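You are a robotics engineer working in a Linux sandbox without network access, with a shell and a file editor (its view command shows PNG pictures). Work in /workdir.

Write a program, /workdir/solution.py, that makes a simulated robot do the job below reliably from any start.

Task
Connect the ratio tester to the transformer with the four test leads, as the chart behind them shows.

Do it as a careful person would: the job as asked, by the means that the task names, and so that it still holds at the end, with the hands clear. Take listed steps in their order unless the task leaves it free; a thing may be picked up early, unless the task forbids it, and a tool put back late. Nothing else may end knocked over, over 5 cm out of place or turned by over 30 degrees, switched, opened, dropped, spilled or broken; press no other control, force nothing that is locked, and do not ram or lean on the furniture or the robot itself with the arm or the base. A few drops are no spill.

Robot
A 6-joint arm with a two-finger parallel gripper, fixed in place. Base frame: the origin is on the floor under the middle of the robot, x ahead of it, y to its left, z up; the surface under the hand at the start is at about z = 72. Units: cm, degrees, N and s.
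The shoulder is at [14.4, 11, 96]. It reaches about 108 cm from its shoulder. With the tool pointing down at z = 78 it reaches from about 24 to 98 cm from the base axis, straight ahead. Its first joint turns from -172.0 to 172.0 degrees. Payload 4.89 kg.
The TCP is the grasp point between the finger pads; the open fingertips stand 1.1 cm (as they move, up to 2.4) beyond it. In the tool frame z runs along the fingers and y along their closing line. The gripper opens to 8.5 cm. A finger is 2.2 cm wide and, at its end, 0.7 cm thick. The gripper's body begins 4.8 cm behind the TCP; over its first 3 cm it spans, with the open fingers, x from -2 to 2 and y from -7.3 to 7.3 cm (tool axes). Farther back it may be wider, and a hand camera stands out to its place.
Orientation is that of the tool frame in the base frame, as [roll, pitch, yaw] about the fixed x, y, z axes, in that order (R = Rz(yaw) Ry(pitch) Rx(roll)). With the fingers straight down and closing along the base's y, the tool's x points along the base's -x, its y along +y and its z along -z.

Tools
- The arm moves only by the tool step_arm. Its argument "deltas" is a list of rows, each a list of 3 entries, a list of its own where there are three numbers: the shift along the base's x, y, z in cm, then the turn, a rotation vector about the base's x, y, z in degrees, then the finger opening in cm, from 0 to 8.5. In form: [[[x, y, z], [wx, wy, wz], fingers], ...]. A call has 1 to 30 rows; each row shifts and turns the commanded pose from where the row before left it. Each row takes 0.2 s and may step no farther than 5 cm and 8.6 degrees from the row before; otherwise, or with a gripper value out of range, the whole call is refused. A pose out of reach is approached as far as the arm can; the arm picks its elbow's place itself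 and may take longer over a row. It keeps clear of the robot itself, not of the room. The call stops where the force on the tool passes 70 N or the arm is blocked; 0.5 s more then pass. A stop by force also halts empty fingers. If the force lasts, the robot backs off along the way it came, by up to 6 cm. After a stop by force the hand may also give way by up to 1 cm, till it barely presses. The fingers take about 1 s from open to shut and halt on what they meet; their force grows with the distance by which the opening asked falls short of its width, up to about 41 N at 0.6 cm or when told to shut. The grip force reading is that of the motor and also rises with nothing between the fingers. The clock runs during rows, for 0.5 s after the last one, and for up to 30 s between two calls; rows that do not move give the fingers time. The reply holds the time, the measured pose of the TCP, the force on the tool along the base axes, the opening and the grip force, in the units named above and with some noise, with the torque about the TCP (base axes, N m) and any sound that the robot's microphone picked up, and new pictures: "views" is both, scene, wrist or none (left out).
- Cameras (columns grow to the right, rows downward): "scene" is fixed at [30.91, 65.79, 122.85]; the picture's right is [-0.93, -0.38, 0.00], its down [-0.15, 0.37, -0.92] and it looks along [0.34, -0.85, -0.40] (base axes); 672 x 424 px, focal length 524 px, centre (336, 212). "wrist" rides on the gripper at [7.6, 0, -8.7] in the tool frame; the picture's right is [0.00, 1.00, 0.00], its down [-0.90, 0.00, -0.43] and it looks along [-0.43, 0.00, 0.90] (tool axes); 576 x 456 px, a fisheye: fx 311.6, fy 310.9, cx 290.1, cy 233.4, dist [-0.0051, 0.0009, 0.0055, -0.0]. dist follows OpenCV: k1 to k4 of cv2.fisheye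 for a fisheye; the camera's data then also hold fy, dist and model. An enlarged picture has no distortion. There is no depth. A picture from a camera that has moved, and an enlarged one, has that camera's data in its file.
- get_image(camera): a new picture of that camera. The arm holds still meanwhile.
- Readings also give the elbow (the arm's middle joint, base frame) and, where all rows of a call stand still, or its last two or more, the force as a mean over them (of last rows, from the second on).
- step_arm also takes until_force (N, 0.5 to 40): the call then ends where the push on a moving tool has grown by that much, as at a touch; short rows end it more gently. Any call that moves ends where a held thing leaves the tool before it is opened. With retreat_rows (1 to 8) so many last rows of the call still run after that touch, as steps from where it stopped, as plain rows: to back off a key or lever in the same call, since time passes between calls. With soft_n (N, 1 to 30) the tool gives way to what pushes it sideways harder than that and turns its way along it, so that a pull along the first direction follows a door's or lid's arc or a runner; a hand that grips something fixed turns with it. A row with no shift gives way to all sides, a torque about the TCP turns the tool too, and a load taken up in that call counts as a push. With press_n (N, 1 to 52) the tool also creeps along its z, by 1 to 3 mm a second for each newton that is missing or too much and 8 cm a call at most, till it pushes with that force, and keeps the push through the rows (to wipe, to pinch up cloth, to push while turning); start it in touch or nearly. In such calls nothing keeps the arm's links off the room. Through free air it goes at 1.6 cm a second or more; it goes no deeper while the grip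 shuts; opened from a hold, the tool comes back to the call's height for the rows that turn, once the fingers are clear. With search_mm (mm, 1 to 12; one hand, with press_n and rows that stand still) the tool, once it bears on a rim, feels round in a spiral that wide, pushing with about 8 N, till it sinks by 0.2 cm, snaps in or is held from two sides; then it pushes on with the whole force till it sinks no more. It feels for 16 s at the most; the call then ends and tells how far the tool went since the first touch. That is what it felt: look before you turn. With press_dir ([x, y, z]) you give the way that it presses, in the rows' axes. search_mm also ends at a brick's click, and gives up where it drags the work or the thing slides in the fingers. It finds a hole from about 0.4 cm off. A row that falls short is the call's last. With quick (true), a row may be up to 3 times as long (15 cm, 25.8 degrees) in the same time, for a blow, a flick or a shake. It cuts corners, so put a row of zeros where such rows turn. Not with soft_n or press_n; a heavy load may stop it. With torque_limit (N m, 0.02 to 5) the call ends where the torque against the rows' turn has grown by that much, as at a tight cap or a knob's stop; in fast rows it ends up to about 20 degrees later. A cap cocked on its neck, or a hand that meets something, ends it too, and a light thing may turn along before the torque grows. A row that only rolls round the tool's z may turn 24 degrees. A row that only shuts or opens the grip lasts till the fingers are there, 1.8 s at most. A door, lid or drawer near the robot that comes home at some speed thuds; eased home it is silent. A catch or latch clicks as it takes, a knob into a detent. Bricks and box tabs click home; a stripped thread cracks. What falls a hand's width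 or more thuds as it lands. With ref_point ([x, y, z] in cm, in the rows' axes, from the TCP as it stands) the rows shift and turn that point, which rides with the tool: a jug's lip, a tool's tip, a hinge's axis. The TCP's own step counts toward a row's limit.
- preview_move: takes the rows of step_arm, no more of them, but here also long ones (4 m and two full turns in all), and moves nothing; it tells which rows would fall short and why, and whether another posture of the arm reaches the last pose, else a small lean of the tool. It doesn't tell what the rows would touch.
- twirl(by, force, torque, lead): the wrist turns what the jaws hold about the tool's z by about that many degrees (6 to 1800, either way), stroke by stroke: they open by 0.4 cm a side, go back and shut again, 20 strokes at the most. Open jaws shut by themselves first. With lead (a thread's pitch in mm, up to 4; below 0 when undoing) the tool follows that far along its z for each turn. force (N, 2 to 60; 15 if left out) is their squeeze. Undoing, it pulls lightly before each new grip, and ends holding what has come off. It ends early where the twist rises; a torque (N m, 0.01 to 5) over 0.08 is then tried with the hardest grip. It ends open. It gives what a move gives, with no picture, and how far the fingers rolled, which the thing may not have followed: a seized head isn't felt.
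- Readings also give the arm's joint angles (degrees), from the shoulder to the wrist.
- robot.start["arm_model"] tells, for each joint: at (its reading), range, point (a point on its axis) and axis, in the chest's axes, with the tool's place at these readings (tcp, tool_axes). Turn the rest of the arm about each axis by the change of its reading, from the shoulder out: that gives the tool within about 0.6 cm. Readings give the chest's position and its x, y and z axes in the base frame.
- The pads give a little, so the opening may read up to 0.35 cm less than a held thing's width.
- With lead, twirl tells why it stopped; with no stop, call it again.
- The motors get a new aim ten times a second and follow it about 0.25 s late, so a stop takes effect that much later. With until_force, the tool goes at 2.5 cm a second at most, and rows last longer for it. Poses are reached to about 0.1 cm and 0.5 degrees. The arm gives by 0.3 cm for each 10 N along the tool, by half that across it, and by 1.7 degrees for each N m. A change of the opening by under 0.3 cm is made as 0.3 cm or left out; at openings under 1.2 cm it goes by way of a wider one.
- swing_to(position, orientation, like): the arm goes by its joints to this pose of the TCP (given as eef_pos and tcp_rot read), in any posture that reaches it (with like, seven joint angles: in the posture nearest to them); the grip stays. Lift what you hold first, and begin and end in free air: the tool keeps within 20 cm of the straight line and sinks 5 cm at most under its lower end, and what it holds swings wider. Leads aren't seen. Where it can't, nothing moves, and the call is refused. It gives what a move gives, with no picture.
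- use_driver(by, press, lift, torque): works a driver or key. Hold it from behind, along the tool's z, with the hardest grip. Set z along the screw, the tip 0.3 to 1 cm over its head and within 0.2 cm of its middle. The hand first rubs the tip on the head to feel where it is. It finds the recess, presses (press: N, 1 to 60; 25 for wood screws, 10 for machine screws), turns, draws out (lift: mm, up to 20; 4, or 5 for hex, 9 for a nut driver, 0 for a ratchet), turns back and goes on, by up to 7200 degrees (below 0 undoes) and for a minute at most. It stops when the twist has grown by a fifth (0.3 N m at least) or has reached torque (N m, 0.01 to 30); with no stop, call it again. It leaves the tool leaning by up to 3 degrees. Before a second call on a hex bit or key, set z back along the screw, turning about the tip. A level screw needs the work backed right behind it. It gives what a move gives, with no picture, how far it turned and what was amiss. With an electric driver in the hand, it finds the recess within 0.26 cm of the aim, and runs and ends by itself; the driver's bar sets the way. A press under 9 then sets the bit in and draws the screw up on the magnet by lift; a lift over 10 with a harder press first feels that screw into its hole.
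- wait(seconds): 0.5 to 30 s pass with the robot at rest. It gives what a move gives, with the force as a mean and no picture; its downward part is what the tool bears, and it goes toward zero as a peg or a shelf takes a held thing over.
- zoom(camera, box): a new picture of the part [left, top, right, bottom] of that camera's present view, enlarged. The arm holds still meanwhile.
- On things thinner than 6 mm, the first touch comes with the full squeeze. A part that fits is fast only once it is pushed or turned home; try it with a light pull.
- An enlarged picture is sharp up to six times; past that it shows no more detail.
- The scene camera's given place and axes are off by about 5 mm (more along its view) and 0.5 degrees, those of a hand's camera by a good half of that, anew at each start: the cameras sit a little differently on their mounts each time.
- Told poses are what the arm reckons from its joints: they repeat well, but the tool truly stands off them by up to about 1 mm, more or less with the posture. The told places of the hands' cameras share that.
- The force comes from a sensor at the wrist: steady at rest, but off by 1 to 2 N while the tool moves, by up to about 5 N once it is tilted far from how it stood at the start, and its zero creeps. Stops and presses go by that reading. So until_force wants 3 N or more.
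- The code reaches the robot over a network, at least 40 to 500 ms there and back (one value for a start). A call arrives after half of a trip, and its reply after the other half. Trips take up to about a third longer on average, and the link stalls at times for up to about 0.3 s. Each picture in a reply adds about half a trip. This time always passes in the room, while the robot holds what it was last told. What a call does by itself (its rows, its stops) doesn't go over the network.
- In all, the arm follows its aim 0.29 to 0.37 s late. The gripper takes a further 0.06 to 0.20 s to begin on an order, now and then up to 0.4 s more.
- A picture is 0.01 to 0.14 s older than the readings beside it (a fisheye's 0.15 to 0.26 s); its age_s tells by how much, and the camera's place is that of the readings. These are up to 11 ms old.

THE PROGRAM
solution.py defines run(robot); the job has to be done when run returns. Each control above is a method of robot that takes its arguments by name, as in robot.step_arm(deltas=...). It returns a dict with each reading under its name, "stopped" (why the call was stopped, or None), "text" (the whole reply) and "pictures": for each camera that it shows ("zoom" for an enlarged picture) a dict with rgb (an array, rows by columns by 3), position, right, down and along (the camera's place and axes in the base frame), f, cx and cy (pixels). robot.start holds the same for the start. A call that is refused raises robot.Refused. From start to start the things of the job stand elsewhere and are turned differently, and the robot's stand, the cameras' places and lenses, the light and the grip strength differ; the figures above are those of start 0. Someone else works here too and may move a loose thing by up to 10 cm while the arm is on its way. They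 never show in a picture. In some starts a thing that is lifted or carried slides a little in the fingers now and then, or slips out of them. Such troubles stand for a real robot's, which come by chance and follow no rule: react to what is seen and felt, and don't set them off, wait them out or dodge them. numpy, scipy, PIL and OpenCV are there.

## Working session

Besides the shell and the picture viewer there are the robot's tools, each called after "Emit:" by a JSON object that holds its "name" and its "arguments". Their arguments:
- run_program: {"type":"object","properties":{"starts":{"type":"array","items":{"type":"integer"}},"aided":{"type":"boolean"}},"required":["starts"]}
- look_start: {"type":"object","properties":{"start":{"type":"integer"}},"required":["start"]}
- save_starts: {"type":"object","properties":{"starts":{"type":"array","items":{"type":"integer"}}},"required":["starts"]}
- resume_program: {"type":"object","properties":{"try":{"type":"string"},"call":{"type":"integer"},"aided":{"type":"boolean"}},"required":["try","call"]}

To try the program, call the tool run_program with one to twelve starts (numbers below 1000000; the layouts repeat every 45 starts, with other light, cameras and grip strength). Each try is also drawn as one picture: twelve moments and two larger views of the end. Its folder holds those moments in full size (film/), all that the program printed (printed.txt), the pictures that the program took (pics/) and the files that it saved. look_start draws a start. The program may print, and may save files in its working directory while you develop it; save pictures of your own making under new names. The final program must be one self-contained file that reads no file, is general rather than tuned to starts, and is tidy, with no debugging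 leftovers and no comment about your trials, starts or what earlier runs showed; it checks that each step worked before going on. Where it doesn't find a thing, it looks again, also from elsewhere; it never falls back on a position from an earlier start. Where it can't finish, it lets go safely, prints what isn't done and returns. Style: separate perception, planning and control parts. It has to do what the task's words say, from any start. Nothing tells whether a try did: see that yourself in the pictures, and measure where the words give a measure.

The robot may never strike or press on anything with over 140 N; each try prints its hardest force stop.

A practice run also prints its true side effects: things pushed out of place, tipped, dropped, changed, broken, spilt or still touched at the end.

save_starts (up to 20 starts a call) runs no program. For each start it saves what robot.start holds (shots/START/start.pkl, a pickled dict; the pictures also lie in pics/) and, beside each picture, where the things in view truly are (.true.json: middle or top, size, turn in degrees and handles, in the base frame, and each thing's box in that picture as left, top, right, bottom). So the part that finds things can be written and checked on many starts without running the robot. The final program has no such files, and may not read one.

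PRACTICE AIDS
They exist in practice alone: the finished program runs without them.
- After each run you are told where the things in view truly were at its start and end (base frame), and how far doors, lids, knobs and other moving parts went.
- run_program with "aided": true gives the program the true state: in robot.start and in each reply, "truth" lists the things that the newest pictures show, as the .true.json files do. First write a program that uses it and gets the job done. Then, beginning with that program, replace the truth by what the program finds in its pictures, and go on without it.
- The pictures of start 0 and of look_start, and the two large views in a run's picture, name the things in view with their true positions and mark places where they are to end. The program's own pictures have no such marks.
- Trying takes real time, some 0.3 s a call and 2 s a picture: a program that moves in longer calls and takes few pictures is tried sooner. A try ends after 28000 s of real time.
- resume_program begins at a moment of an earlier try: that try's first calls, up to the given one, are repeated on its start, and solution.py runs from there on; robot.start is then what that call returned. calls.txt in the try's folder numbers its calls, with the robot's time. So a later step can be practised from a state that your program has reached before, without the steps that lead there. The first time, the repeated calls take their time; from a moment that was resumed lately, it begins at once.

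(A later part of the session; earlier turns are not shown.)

View /workdir/dev/out/a.png

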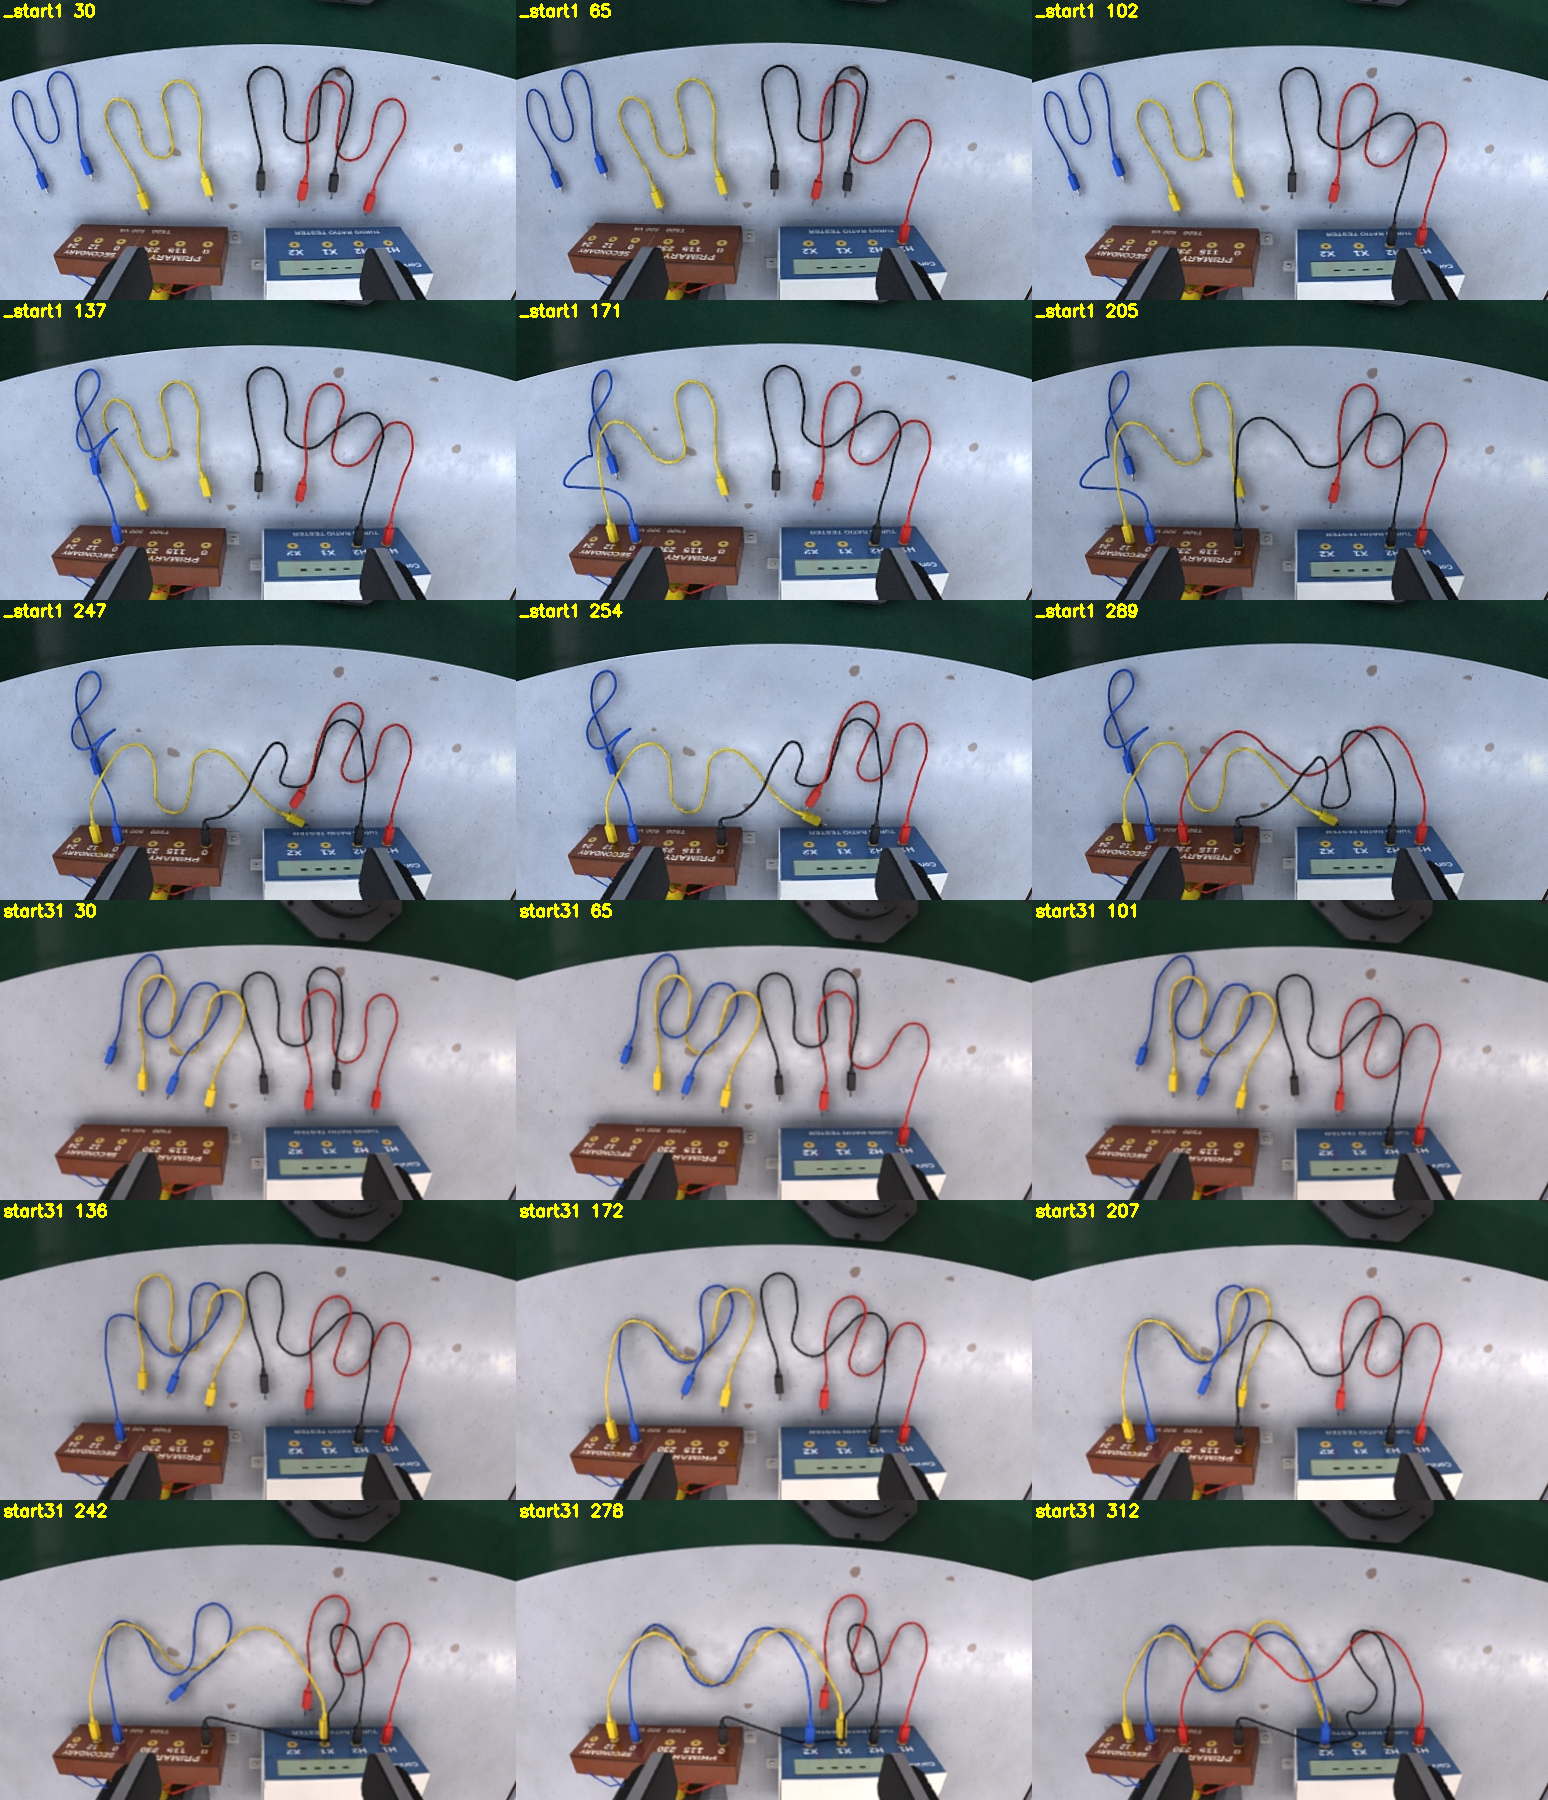

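```bash
cd /workdir && ls . src dev runs | head -100 && cat src/a_head.py src/b_sockets.py
```

```text
.:
base0.py
dev
pics
runs
shots
solution.py
src
start0

dev:
calib.pkl
cam0.py
e1.py
e2.py
lib0.py
mont.py
out
overviews.py
runlib.py
stats.py
t1.py
t_calib.py
t_rings.py
tile.py
x_aided.py
x_calib.py

runs:
002_start1
005_start0
006_start0
007_start0
008_start0
009_start0
010_start0
010_start12
010_start16
010_start38
011_start0
011_start1
011_start31
012_start0
012_start1
012_start31

src:
a_head.py
b_sockets.py
e_arm.py
z_dev.py
"""Connect the ratio tester to the transformer with the four test leads.

Units are cm, degrees and N, in the robot's base frame unless said otherwise.
The file has four parts: geometry, perception, planning and control.
"""
import itertools
from dataclasses import dataclass

import cv2
import numpy as np
from scipy.optimize import least_squares
from scipy.spatial.transform import Rotation

# The chart: lead colour -> (tester terminal, transformer terminal).
CHART = {
    "red": ("H1", "PRIMARY 230"),
    "black": ("H2", "PRIMARY 0"),
    "yellow": ("X1", "SECONDARY 12"),
    "blue": ("X2", "SECONDARY 0"),
}
# The terminals of each instrument, from left to right as one faces it.
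TERMINALS = {
    "tester": ("H1", "H2", "X1", "X2"),
    "transformer": ("PRIMARY 0", "PRIMARY 115", "PRIMARY 230",
                    "SECONDARY 0", "SECONDARY 12", "SECONDARY 24"),
}

BENCH_Z = 72.0
SOCKET_HEIGHT = 5.5          # over the bench; a first guess, triangulated afterwards
DISC_RADIUS = 0.83           # the brass-coloured disc round a socket

# A plug's frame: origin in the middle of its body, x toward the pin, z up.
PLUG_HALF_LENGTH = 1.4
PLUG_HALF_WIDTH = 0.65
SLEEVE_END = -2.6
PIN_TIP = 2.8

CAMERA_IN_HAND = np.array([7.7, 0.0, -8.7])
CAMERA_LEAN = 25.4           # between the camera's axis and the fingers

UP = np.array([0.0, 0.0, 1.0])


# ======================================================================
# Geometry
# ======================================================================

def unit(v):
    v = np.asarray(v, float)
    return v / (np.linalg.norm(v, axis=-1, keepdims=True) + 1e-12)


def turn(yaw=0.0, pitch=0.0, roll=0.0):
    return Rotation.from_euler("xyz", [roll, pitch, yaw], degrees=True).as_matrix()


def wrap(angle):
    return (angle + 180.0) % 360.0 - 180.0


def hand_axes(yaw, tilt):
    """Fingers pointing down and leaning by tilt toward yaw; the camera trails behind."""
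    return turn(yaw, -tilt) @ np.diag([-1.0, 1.0, -1.0])


@dataclass
class Pose:
    """A frame: its origin and its axes as the columns of a matrix."""
    origin: np.ndarray
    axes: np.ndarray

    def place(self, points):
        return np.asarray(points, float) @ self.axes.T + self.origin

    def local(self, points):
        return (np.asarray(points, float) - self.origin) @ self.axes

    def __matmul__(self, other):
        return Pose(self.place(other.origin), self.axes @ other.axes)

    def inverse(self):
        return Pose(-self.origin @ self.axes, self.axes.T)

    def shifted(self, by):
        return Pose(self.origin + by, self.axes)

    @property
    def yaw(self):
        return float(np.degrees(np.arctan2(self.axes[1, 0], self.axes[0, 0])))


class View:
    """A picture with its camera model.

    mount is how the camera sits off its told pose (a shift and a rotation vector
    in its own axes), gains take out its colour cast, and hand is the TCP's pose.
    """

    def __init__(self, picture, mount=(0.0,) * 6, gains=(1.0,) * 3, hand=None):
        self.picture, self.hand = picture, hand
        self.rgb = (np.asarray(picture["rgb"])[..., :3] * np.asarray(gains)).astype(np.float32)
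        u, _, vt = np.linalg.svd([picture["right"], picture["down"], picture["along"]])
        self.axes = Rotation.from_rotvec(mount[3:]).as_matrix() @ u @ vt
        self.eye = np.asarray(picture["position"], float) + np.asarray(mount[:3]) @ u @ vt
        self.focal = np.array([picture["f"], picture.get("fy", picture["f"])])
        self.centre = np.array([picture["cx"], picture["cy"]]) - 0.5
        self.fisheye = picture["dist"] if picture.get("model") == "fisheye" else None

    def _stretch(self, angle):
        return 1.0 + sum(k * angle ** (2 * i + 2) for i, k in enumerate(self.fisheye))

    def project(self, points):
        q = (np.asarray(points, float) - self.eye) @ self.axes.T
        if self.fisheye is None:
            flat = q[..., :2] / np.maximum(q[..., 2:], 1e-3)
        else:
            radius = np.linalg.norm(q[..., :2], axis=-1, keepdims=True) + 1e-9
            angle = np.minimum(np.arctan2(radius, q[..., 2:]), 1.5)
            flat = q[..., :2] / radius * angle * self._stretch(angle)
        return flat * self.focal + self.centre

    def rays(self, pixels):
        flat = (np.asarray(pixels, float) - self.centre) / self.focal
        if self.fisheye is None:
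            q = np.concatenate([flat, np.ones_like(flat[..., :1])], -1)
        else:
            bent = np.linalg.norm(flat, axis=-1, keepdims=True) + 1e-9
            angle = bent
            for _ in range(5):
                angle = bent / self._stretch(angle)
            q = np.concatenate([flat / bent * np.sin(angle), np.cos(angle)], -1)
        return unit(q) @ self.axes

    def on_plane(self, pixels, point, normal):
        rays = self.rays(pixels)
        return self.eye + rays * ((point - self.eye) @ normal / (rays @ normal))[..., None]

    def shows(self, pixels, margin=2):
        height, width = self.rgb.shape[:2]
        inside = ((pixels >= margin) & (pixels <= (width - 1 - margin, height - 1 - margin))).all(-1)
        if self.fisheye is not None:
            inside &= np.linalg.norm((pixels - self.centre) / self.focal, axis=-1) < 1.0
        return inside


def sample(image, pixels):
    """Bilinear samples of an image at an array (rows, columns, 2) of pixels."""
    pixels = np.asarray(pixels, np.float32)
    return cv2.remap(image, pixels[..., 0], pixels[..., 1], cv2.INTER_LINEAR,
                     borderMode=cv2.BORDER_REPLICATE)


# ======================================================================
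# Perception: camera and instruments
# ======================================================================

@dataclass
class Panel:
    """An instrument's front. Its frame lies amid its sockets, x pointing into it."""
    name: str
    frame: Pose
    sockets: dict


def colour_gains(view):
    """Channel gains that make the bench, the main pale surface in view, neutral."""
    pixels = view.rgb[: view.rgb.shape[0] * 3 // 5].reshape(-1, 3)
    high, low = pixels.max(1), pixels.min(1)
    pale = pixels[(low > 0.6 * high) & (low > 70) & (high < 245)]
    if len(pale) < 500:
        return np.ones(3)
    tone = np.median(pale, axis=0)
    return tone.mean() / tone


def match_disc(view, guess, axes, reach, extent=1.15):
    """The socket nearest to guess in the panel plane through it: (point, match quality).

    Only the part of the disc within extent of the hole is compared.
    """
    step = 0.03 if view.fisheye is None else 0.06

    def grid(half):
        line = np.arange(-round(half / step), round(half / step) + 1) * step
        return np.meshgrid(line, line)

    across, up = grid(extent + reach)
    pixels = view.project(guess + across[..., None] * axes[:, 1] + up[..., None] * axes[:, 2])
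    if not view.shows(pixels).all():
        return guess, 0.0
    patch = sample(view.rgb, pixels) @ np.float32([0.4, 0.6, 0.0])
    radius = np.hypot(*grid(extent))
    model = np.interp(radius, [0.2, 0.28, DISC_RADIUS - 0.04, DISC_RADIUS + 0.04], [0.0, 1.0, 1.0, 0.25])
    blur = 0.8 * np.linalg.norm(guess - view.eye) / view.focal[0] / step
    model = cv2.GaussianBlur(model.astype(np.float32), (0, 0), max(blur, 0.5))
    quality = np.nan_to_num(cv2.matchTemplate(patch, model, cv2.TM_CCOEFF_NORMED,
                                              mask=(radius <= extent).astype(np.float32)))
    row, column = np.unravel_index(quality.argmax(), quality.shape)
    if min(row, column) == 0 or max(row, column) == len(quality) - 1:
        return guess, 0.0

    def peak(index, before, at, after):
        return (index + 0.5 * (after - before) / (2 * at - before - after + 1e-9)
                - len(quality) // 2) * step

    offset = (peak(column, *quality[row, column - 1:column + 2]) * axes[:, 1]
              + peak(row, *quality[row - 1:row + 2, column]) * axes[:, 2])
    return guess + offset, float(quality[row, column])


def find_discs(view):
    """Sockets in a picture as (instrument, point), taking their height as known."""
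    yellow = view.rgb @ np.float32([0.3, 0.7, -1.0])
    spots = cv2.GaussianBlur(yellow, (0, 0), 3.0) - cv2.GaussianBlur(yellow, (0, 0), 10.0)
    rows, columns = np.nonzero((spots == cv2.dilate(spots, np.ones((9, 9)))) & (spots > 8))
    angles = np.linspace(0, 2 * np.pi, 24, endpoint=False)
    circle = np.c_[np.zeros(24), np.cos(angles), np.sin(angles)]
    discs = []
    for pixel in np.c_[columns, rows]:
        if view.rays(pixel)[2] > -0.15 or view.rays(pixel)[0] < 0.2:
            continue
        guess = view.on_plane(pixel, UP * (BENCH_Z + SOCKET_HEIGHT), UP)
        point, quality = match_disc(view, guess, np.eye(3), 0.7)
        if quality < 0.7:
            continue
        disc, around = sample(view.rgb, view.project([point + 0.55 * circle, point + 1.4 * circle]))
        red, green, blue = np.median(disc, axis=0)
        if min(red, green) < 1.25 * blue or green < 0.7 * red:
            continue
        red, green, blue = around.T
        if np.mean(blue > 1.1 * red) > 0.6:
            name = "tester"
        elif np.mean((red > 1.25 * blue) & (red > 1.25 * green)) > 0.6:
            name = "transformer"
        else:
            continue
        point = view.on_plane(view.project(point), UP * (BENCH_Z + SOCKET_HEIGHT), UP)
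        if all(np.linalg.norm(point - other) > 1.5 for _, other in discs):
            discs.append((name, point))
    return discs


def rough_sockets(views):
    """For each instrument, the sockets seen in any of the pictures, from left to right."""
    groups = {name: [] for name in TERMINALS}
    for view in views:
        for name, point in find_discs(view):
            group = next((g for g in groups[name] if np.linalg.norm(g[0] - point) < 2.2), None)
            if group is None:
                groups[name].append([point])
            else:
                group.append(point)
    return {name: sorted((np.mean(g, axis=0) for g in found), key=lambda p: -p[1])
            for name, found in groups.items()}


def triangulate_sockets(views, rough):
    """Solves for the sockets' places and the hand camera's mount together.

    Returns the mount and, for each instrument, the sockets that several views agree on.
    """
    guesses = [(name, point) for name, points in rough.items() for point in points]
    sightings = []
    for view, (index, (_, guess)) in itertools.product(views, enumerate(guesses)):
        if np.linalg.norm(guess - view.eye) < 36:
            point, quality = match_disc(view, guess, np.eye(3), 0.9)
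            if quality > 0.8:
                sightings.append((index, view.eye, view.axes, unit(point - view.eye) @ view.axes.T))
    if len(sightings) < 20:
        return np.zeros(6), {name: [] for name in rough}
    which, eyes, axes, rays = (np.array(column) for column in zip(*sightings))
    start = np.array([point for _, point in guesses])

    def misses(x):
        seen = np.einsum("nij,nj->ni", axes, x[6:].reshape(-1, 3)[which] - eyes) - x[:3]
        seen = Rotation.from_rotvec(x[3:6]).apply(seen)
        return seen - rays * np.linalg.norm(seen, axis=1, keepdims=True)

    def residuals(x):
        return np.r_[misses(x).ravel(), 0.02 * x[:3], x[3:6], 1e-3 * (x[6:] - start.ravel())]

    solution = least_squares(residuals, np.r_[np.zeros(6), start.ravel()], loss="cauchy", f_scale=0.05).x
    agreeing = np.bincount(which, np.linalg.norm(misses(solution), axis=1) < 0.08, len(guesses))
    sockets = {name: [] for name in rough}
    for (name, _), point, count in zip(guesses, solution[6:].reshape(-1, 3), agreeing):
        if (count >= 3 and abs(point[2] - BENCH_Z - SOCKET_HEIGHT) < 0.8
                and all(np.linalg.norm(point - other) > 1.5 for other in sockets[name])):
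            sockets[name].append(point)
    return solution[:6], sockets


def make_panel(name, points):
    """The instrument's panel, or None unless the points are its full, straight row of sockets."""
    if len(points) != len(TERMINALS[name]):
        return None
    points = np.array(sorted(points, key=lambda p: -p[1]))
    slope = np.polyfit(points[:, 1], points[:, 0], 1)[0]
    frame = Pose(points.mean(0), turn(-np.degrees(np.arctan(slope))))
    if np.abs(frame.local(points)[:, [0, 2]]).max() > 0.3:
        return None
    return Panel(name, frame, {label: Pose(point, frame.axes) for label, point in zip(TERMINALS[name], points)})
```

```bash
cd /workdir && cat src/e_arm.py src/z_dev.py dev/x_aided.py dev/runlib.py dev/tile.py
```

```text
# ======================================================================
# Control: the arm and its hand camera
# ======================================================================

class Arm:
    """Moves in terms of poses, and pictures as calibrated views."""

    def __init__(self, robot):
        self.robot = robot
        self.reading = robot.start
        self.opening = float(np.clip(robot.start["width"], 0.0, 8.5))
        self.mount, self.gains = np.zeros(6), np.ones(3)
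        self.sounds = ""

    @property
    def pose(self):
        return Pose(np.array(self.reading["eef_pos"], float), turn(*self.reading["tcp_rot"][::-1]))

    @property
    def force(self):
        return np.array(self.reading.get("mean force", self.reading["contact_force"]), float)

    @property
    def width(self):
        return self.reading["width"]

    def _note(self, reply):
        if "eef_pos" in reply:
            self.reading = reply
        self.sounds += " " + str(reply.get("heard", ""))
        return reply

    def rows(self, rows, **options):
        """Runs rows of step_arm; returns why they stopped, or None."""
        for first in range(0, len(rows), 30):
            stopped = self._note(self.robot.step_arm(deltas=rows[first:first + 30], **options))["stopped"]
            if stopped:
                return stopped
        return None

    def rows_through(self, poses, step):
        rows, here = [], self.pose
        for pose in poses:
            shift = pose.origin - here.origin
            spin = Rotation.from_matrix(pose.axes @ here.axes.T).as_rotvec(degrees=True)
            count = int(max(1, np.ceil(np.linalg.norm(shift) / step), np.ceil(np.linalg.norm(spin) / 7.0)))
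            rows += [[(shift / count).tolist(), (spin / count).tolist(), self.opening]] * count
            here = pose
        return rows

    def move(self, *poses, step=4.0, opening=None, **options):
        if opening is not None:
            self.opening = opening
        return self.rows(self.rows_through(poses, step), **options)

    def shift(self, by, **options):
        return self.move(self.pose.shifted(np.asarray(by, float)), **options)

    def stand(self, count=1, **options):
        return self.rows([[[0.0] * 3, [0.0] * 3, self.opening]] * count, **options)

    def grip(self, opening):
        self.opening = opening
        self.stand()

    def settle(self):
        self._note(self.robot.wait(seconds=0.5))

    def _view(self, picture):
        return View(picture, self.mount, self.gains, self.pose)

    def look(self):
        self.settle()
        return self._view(self._note(self.robot.get_image(camera="wrist"))["pictures"]["wrist"])

    def look_closely(self, wide, points):
        """An enlarged picture of the given points; wide is a view from the present pose."""
        pixels = wide.project(points)
        height, width = wide.rgb.shape[:2]
        half = min(max(np.ptp(pixels, axis=0).max() / 2, 48), height / 2 - 1)
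        middle = np.clip((pixels.min(0) + pixels.max(0)) / 2, half, (width - half, height - half))
        box = [int(round(v)) for v in (*(middle - half), *(middle + half))]
        return self._view(self._note(self.robot.zoom(camera="wrist", box=box))["pictures"]["zoom"])


# ---- dev recorder ----
import pickle as _pk
class _Rec:
    def __init__(s,r): s._r=r; s.start=r.start; s.Refused=r.Refused; s.log=[]; s.truth=r.start.get('truth'); s.notes=[]
    def __getattr__(s,n):
        f=getattr(s._r,n)
        def g(**k):
            r=f(**k); q={a:b for a,b in r.items() if a not in('pictures',)}
            q['pictures']={c:{a:b for a,b in p.items() if a!='rgb'} for c,p in (r.get('pictures') or {}).items()}
            if r.get('pictures') and 'truth' in r: s.truth=r['truth']
            s.log.append((n,k,q)); return r
        return g
_REC=None
def dbg(*a):
    _REC.notes.append(f'[{len(_REC.log)}] '+' '.join(str(np.round(x,2)) if isinstance(x,(np.ndarray,float,np.floating)) else str(x) for x in a))
_run=run
def run(robot):
    global _REC
    _REC=_Rec(robot)
    try: _run(_REC)
    finally:
        _pk.dump(_REC.log,open('log.pkl','wb')); open('notes.txt','w').write('\n'.join(_REC.notes)+'\n')
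def viewpoint(target,yaw,elevation,distance):
    axes=hand_axes(yaw,90-CAMERA_LEAN-elevation)
    return Pose(target-distance*turn(yaw,elevation)[:,0]-axes@CAMERA_IN_HAND,axes)
def true_plugs(colour):
    out=[]
    for t in _REC.truth:
        if t['name']==colour+' plug':
            ax=turn(t['yaw']+90,t['tilt']-90)
            out.append(Pose(np.array(t['centre'])+[0,0,.04]-0.1*ax[:,0],ax))
    return out
def run(robot):
    arm=Arm(robot)
    arm.move(Pose(np.array([45.,-22,108]),hand_axes(0,22)))
    v=arm.look(); arm.gains=colour_gains(v); v=arm._view(v.picture)
    R=rough_sockets([v]); views=[]
    for n in R:
        c=np.median(R[n],0)
        for yaw,el,D in [(-35,32,24),(0,62,26),(35,32,24),(0,22,24)]:
            arm.move(viewpoint(c,yaw,el,D)); views.append(arm.look())
    arm.mount,S=triangulate_sockets(views,rough_sockets(views))
    P={n:make_panel(n,S[n]) for n in S}; socks={**P['tester'].sockets,**P['transformer'].sockets}
    dbg('mount',arm.mount,socks['H1'].origin)
    px=socks['H1'].origin[0]; yc=socks['X2'].origin[1]-5
    for colour,end in [('red',0),('black',0),('blue',1),('yellow',1),('black',1),('yellow',0),('blue',0),('red',1)]:
        sock=socks[CHART[colour][end]]
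        arm.move(Pose(np.array([px-18,yc,108]),hand_axes(0,0)),opening=8.5); arm.look()
        c=[p for p in true_plugs(colour) if p.origin[2]<76]
        if not c: dbg('no',colour); continue
        plug=max(c,key=lambda p:p.origin[1]*(1-2*end)); dbg(colour,end,'plug',plug.origin,plug.yaw)
        arm.move(viewpoint(plug.origin,np.clip(plug.yaw,-60,60),68,24)); v=arm.look(); arm.look_closely(v,plug.place([[-7,-6,0],[6,6,0]]))
        plug=min(true_plugs(colour),key=lambda p:np.linalg.norm(p.origin-plug.origin)); dbg('  now',plug.origin,plug.yaw)
        if abs(plug.yaw)>70 or plug.origin[0]>px-2.5: dbg('skip'); continue
        g=Pose(plug.place([-0.9,0,0])*[1,1,0]+UP*74.7,hand_axes(plug.yaw,20))
        arm.move(g.shifted(UP*6),g.shifted(UP*2.5),opening=2.8); v=arm.look(); arm.look_closely(v,plug.place([[-3.5,-2,-.6],[3,2,0.6]]))
        st=arm.move(g,until_force=5); arm.grip(0); dbg('  grasp',st,arm.pose.origin-g.origin,arm.width,arm.reading['finger_force'])
        def held(tag):
            v=arm.look(); z=arm.look_closely(v,arm.pose.place([[-2.8,-1.8,3],[3,1.8,1.3]]))
            c=true_plugs(colour)
            if not c: dbg('  lost'); return None
            t=min(c,key=lambda p:np.linalg.norm(p.origin-arm.pose.origin)); h=arm.pose.inverse()@t
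            dbg('  held',tag,h.origin,float(np.degrees(np.arcsin(h.axes[2,0]))),arm.width,arm.force,arm.sounds); arm.sounds=''; return h
        h=held('grasp')
        a=arm.pose; tgt=sock@Pose(np.array([-PIN_TIP-1.5,0,0]),np.eye(3))@h.inverse()
        up=a.origin*[1,1,0]+UP*85; mid=np.r_[min(up[0],px-7),up[1:]]
        st=arm.move(Pose(up,a.axes),Pose(mid,tgt.axes),Pose(np.r_[px-7,tgt.origin[1],85],tgt.axes),tgt,step=2.5)
        if st: dbg('  carry',st)
        h=held('front')
        if h is None or arm.width<1: arm.grip(3); continue
        h.origin[1]=0; h.axes=arm.pose.axes.T@arm.pose.axes@turn(0,0,0)@np.c_[unit(h.axes[:,0]*[1,0,1]),[0,1,0],np.cross(unit(h.axes[:,0]*[1,0,1]),[0,1,0])]
        at=lambda d: sock@Pose(np.array([-PIN_TIP+d,0,0]),np.eye(3))@h.inverse()
        depth=lambda: float(sock.local((arm.pose@h).place([PIN_TIP,0,0]))[0])
        arm.move(at(-0.4)); st=arm.move(at(0.7),step=0.2,until_force=6); dbg('  in',depth(),arm.force,bool(st))
        if depth()<0.35:
            st=arm.stand(3,press_n=10,search_mm=5,press_dir=[1,0,0]); dbg('  search',depth(),st)
            tip=(arm.pose@h).place([PIN_TIP,0,0]); arm.move(Pose(tip-at(0).axes@h.place([PIN_TIP,0,0]),at(0).axes))
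        for i in range(14):
            arm.rows([[[0.25,0,0],[0,0,0],0]]); dbg('    push',depth(),arm.force,arm.sounds)
            if arm.force[0]<-38 or ('snap' in arm.sounds and arm.force[0]<-20): break
        arm.rows([[[arm.force[0]/33,0,0],[0,0,0],0]]); arm.grip(2.6); held('released')
        arm.move(arm.pose.shifted([-1,0,3]),arm.pose.shifted([-4,0,10]))
    arm.move(Pose(np.array([px-18,yc,108]),hand_axes(0,0)),opening=8.5); arm.look()
import pickle,glob,json,os,re
import numpy as np,cv2
np.set_printoptions(precision=2,suppress=True,linewidth=200)
def load_run(d):
    """list of (call index, name, kwargs, reply(with lazily loadable pictures), last pose reading)"""
    log=pickle.load(open(d+'/log.pkl','rb'))
    files=sorted([f for f in glob.glob(d+'/pics/*.png') if not os.path.basename(f).startswith('000_')],key=lambda f:int(os.path.basename(f).split('_')[0]))
    n=sum(len(r['pictures']) for _,_,r in log)
    files=files[len(files)-n:] if len(files)>n else files
    k=0; out=[]; last=None
    for i,(name,kw,r) in enumerate(log):
        if 'eef_pos' in r: last=r
        for c,p in r['pictures'].items():
            p['file']=files[k] if k<len(files) else None; k+=1
        out.append((i+1,name,kw,r,last))
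    return out
def pic(r):
    p=dict(list(r['pictures'].values())[0]); p['rgb']=cv2.imread(p['file'])[:,:,::-1].copy(); return p
import sys,cv2,numpy as np
def tile(ims,cols,h=None):
    if h: ims=[cv2.resize(i,(int(round(i.shape[1]*h/i.shape[0])),h),interpolation=cv2.INTER_AREA if h<i.shape[0] else cv2.INTER_CUBIC) for i in ims]
    H=max(i.shape[0] for i in ims); W=max(i.shape[1] for i in ims)
    rows=(len(ims)+cols-1)//cols
    o=np.zeros((rows*H,cols*W,3),np.uint8)
    for k,i in enumerate(ims): o[k//cols*H:k//cols*H+i.shape[0],k%cols*W:k%cols*W+i.shape[1]]=i
    return o
if __name__=='__main__':
    out,cols,h=sys.argv[1],int(sys.argv[2]),int(sys.argv[3])
    ims=[]
    for f in sys.argv[4:]:
        i=cv2.imread(f); cv2.putText(i,f.split('/')[-1][:-4],(3,16),0,0.55,(0,255,255),2); ims.append(i)
    cv2.imwrite(out,tile(ims,cols,h or None))
```

```bash
cd /workdir && ls runs/012_start0 runs/012_start0/pics | head -80; cat runs/012_start0/notes.txt | head -40; cat dev/overviews.py
```

```text
runs/012_start0:
calls.txt
film
film.png
log.pkl
notes.txt
pics
printed.txt
solution.py

runs/012_start0/pics:
000_scene.json
000_scene.png
000_wrist.json
000_wrist.png
003_wrist.json
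003_wrist.png
007_wrist.json
007_wrist.png
011_wrist.json
011_wrist.png
014_wrist.json
014_wrist.png
018_wrist.json
018_wrist.png
022_wrist.json
022_wrist.png
026_wrist.json
026_wrist.png
029_wrist.json
029_wrist.png
033_wrist.json
033_wrist.png
037_wrist.json
037_wrist.png
041_wrist.json
041_wrist.png
042_zoom.json
042_zoom.png
046_wrist.json
046_wrist.png
047_zoom.json
047_zoom.png
052_wrist.json
052_wrist.png
053_zoom.json
053_zoom.png
057_wrist.json
057_wrist.png
058_zoom.json
058_zoom.png
075_wrist.json
075_wrist.png
076_zoom.json
076_zoom.png
081_wrist.json
081_wrist.png
085_wrist.json
085_wrist.png
086_zoom.json
086_zoom.png
089_wrist.json
089_wrist.png
091_zoom.json
091_zoom.png
096_wrist.json
096_wrist.png
097_zoom.json
097_zoom.png
101_wrist.json
101_wrist.png
102_zoom.json
102_zoom.png
117_wrist.json
117_wrist.png
118_zoom.json
118_zoom.png
123_wrist.json
123_wrist.png
127_wrist.json
[27] mount [-0.31  0.16 -0.01 -0.    0.   -0.  ] [73.42  5.97 77.39]
[30] red 0 plug [70.5  18.33 72.64] -15.0
[34]   now [70.5  18.33 72.64] -15.0
[40]   grasp None [-0.04  0.06  0.07] 1.29 41.1
[43]   held grasp [-0.18  0.06  2.23] 20.0 1.29 [-0.1   0.92  0.85]                                            
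[47]   held front [-0.2   0.05  2.22] 19.8 1.29 [0.05 0.89 0.44]     
[49]   in 0.18 [-1.2  0.7  2.3] True
[50]   search 0.89 stopped in row 3: it sank and bears again, or is held from two sides; the commanded pose is now the measured one
[52]     push 0.88 [-6.9  0.9  1.3]      
[53]     push 0.95 [-14.1   0.3   3.4]       
[54]     push 1.0 [-17.6  -1.    4.6]        
[55]     push 1.36 [-15.5  -0.7   4.9]         snap
[56]     push 1.44 [-21.   -0.3   4.7]         snap 
[61]   held released [-0.13 -0.01  2.24] 19.7 2.59 [-0.84  0.1   0.62]         snap      
[65] black 0 plug [62.7  -2.39 72.64] -4.0
[69]   now [62.7  -2.39 72.64] -4.0
[75]   grasp None [-0.01  0.   -0.06] 1.33 40.4
[78]   held grasp [-0.21 -0.    2.1 ] 20.0 1.33 [-0.44  0.96  1.09]                  
[82]   held front [-0.17 -0.02  2.15] 20.0 1.29 [-0.46  1.01  0.7 ]     
[84]   in 0.16 [-0.1  0.6  0.2] True
[85]   search 1.02 stopped in row 3: it sank and bears again, or is held from two sides; the commanded pose is now the measured one
[87]     push 1.03 [-7.8  0.8  1.3]      
[88]     push 1.19 [-11.9   2.1   2. ]       
[89]     push 1.39 [-12.2  -0.3   2.9]        snap
[90]     push 1.46 [-18.   -0.2   3.7]        snap 
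[91]     push 1.47 [-24.9   0.1   5.1]        snap  
[96]   held released [-0.12 -0.03  2.07] 19.8 2.55 [-0.96  1.16  0.44]        snap       
[100] blue 1 plug [ 57.3  -49.49  72.64] -8.0
[104]   now [ 57.3  -49.49  72.64] -8.0
[110]   grasp None [-0.04  0.01  0.02] 1.29 40.7
[113]   held grasp [-0.21 -0.01  2.18] 19.9 1.29 [0.02 0.41 0.89]                  
[117]   held front [-0.17 -0.07  2.18] 19.9 1.29 [-0.54  0.66  0.59]     
[119]   in 0.14 [-0.3  0.6 -0.1] True
[120]   search 0.94 stopped in row 3: it sank and bears again, or is held from two sides; the commanded pose is now the measured one
[122]     push 0.96 [-6.9  1.7  2.1]      
[123]     push 1.03 [-14.5   2.3   2.6]       
[124]     push 1.31 [-11.9   1.9   0.7]        snap
[125]     push 1.45 [-16.4   2.6   1.7]        snap 
[126]     push 1.46 [-25.    4.7   4. ]        snap  
[131]   held released [-0.19  0.01  2.21] 19.9 2.59 [-0.86  1.03  0.53]        snap       
import sys; sys.path.insert(0,'dev')
from runlib import *
from tile import tile
ims=[]
for d in sys.argv[1:]:
    for i,n,k,r,l in load_run(d):
        if n=='get_image' and l['eef_pos'][2]>105 and i>10:
            im=pic(r)['rgb'][:,:,::-1][30:330,30:546].copy(); cv2.putText(im,d[-7:]+' '+str(i),(3,16),0,0.55,(0,255,255),2); ims.append(im)
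cv2.imwrite('dev/out/a.png',tile(ims,3))
```

View /workdir/start0/pics/000_scene.png

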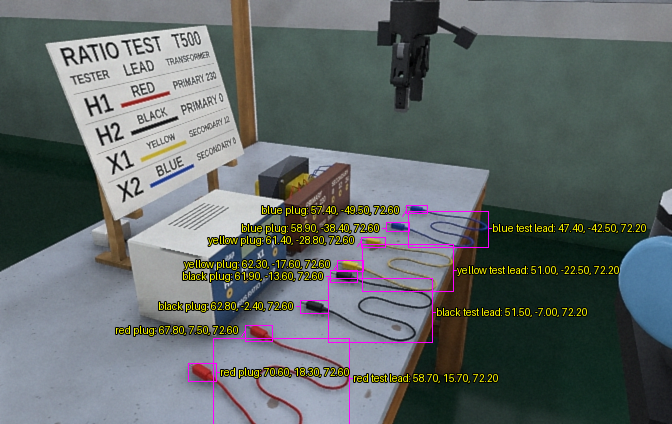

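```bash
cd /workdir/runs/012_start0/pics && python ../../../dev/tile.py ../../../dev/out/a.png 4 400 037_wrist.png 041_wrist.png 042_zoom.png 046_wrist.png 047_zoom.png 053_zoom.png 058_zoom.png 076_zoom.png 086_zoom.png 091_zoom.png 097_zoom.png 102_zoom.png && cat 042_zoom.json && python -c "
import cv2; print(cv2.imread('042_zoom.png').shape)"
```

```text
{"position": [61.77, 20.67, 94.9], "right": [0.2606, 0.9654, 0.0021], "down": [0.8957, -0.2427, 0.3725], "along": [0.3602, -0.0951, -0.928], "f": 1124.0, "cx": 300.1, "cy": 340.8, "age_s": 0.189}(576, 576, 3)
```

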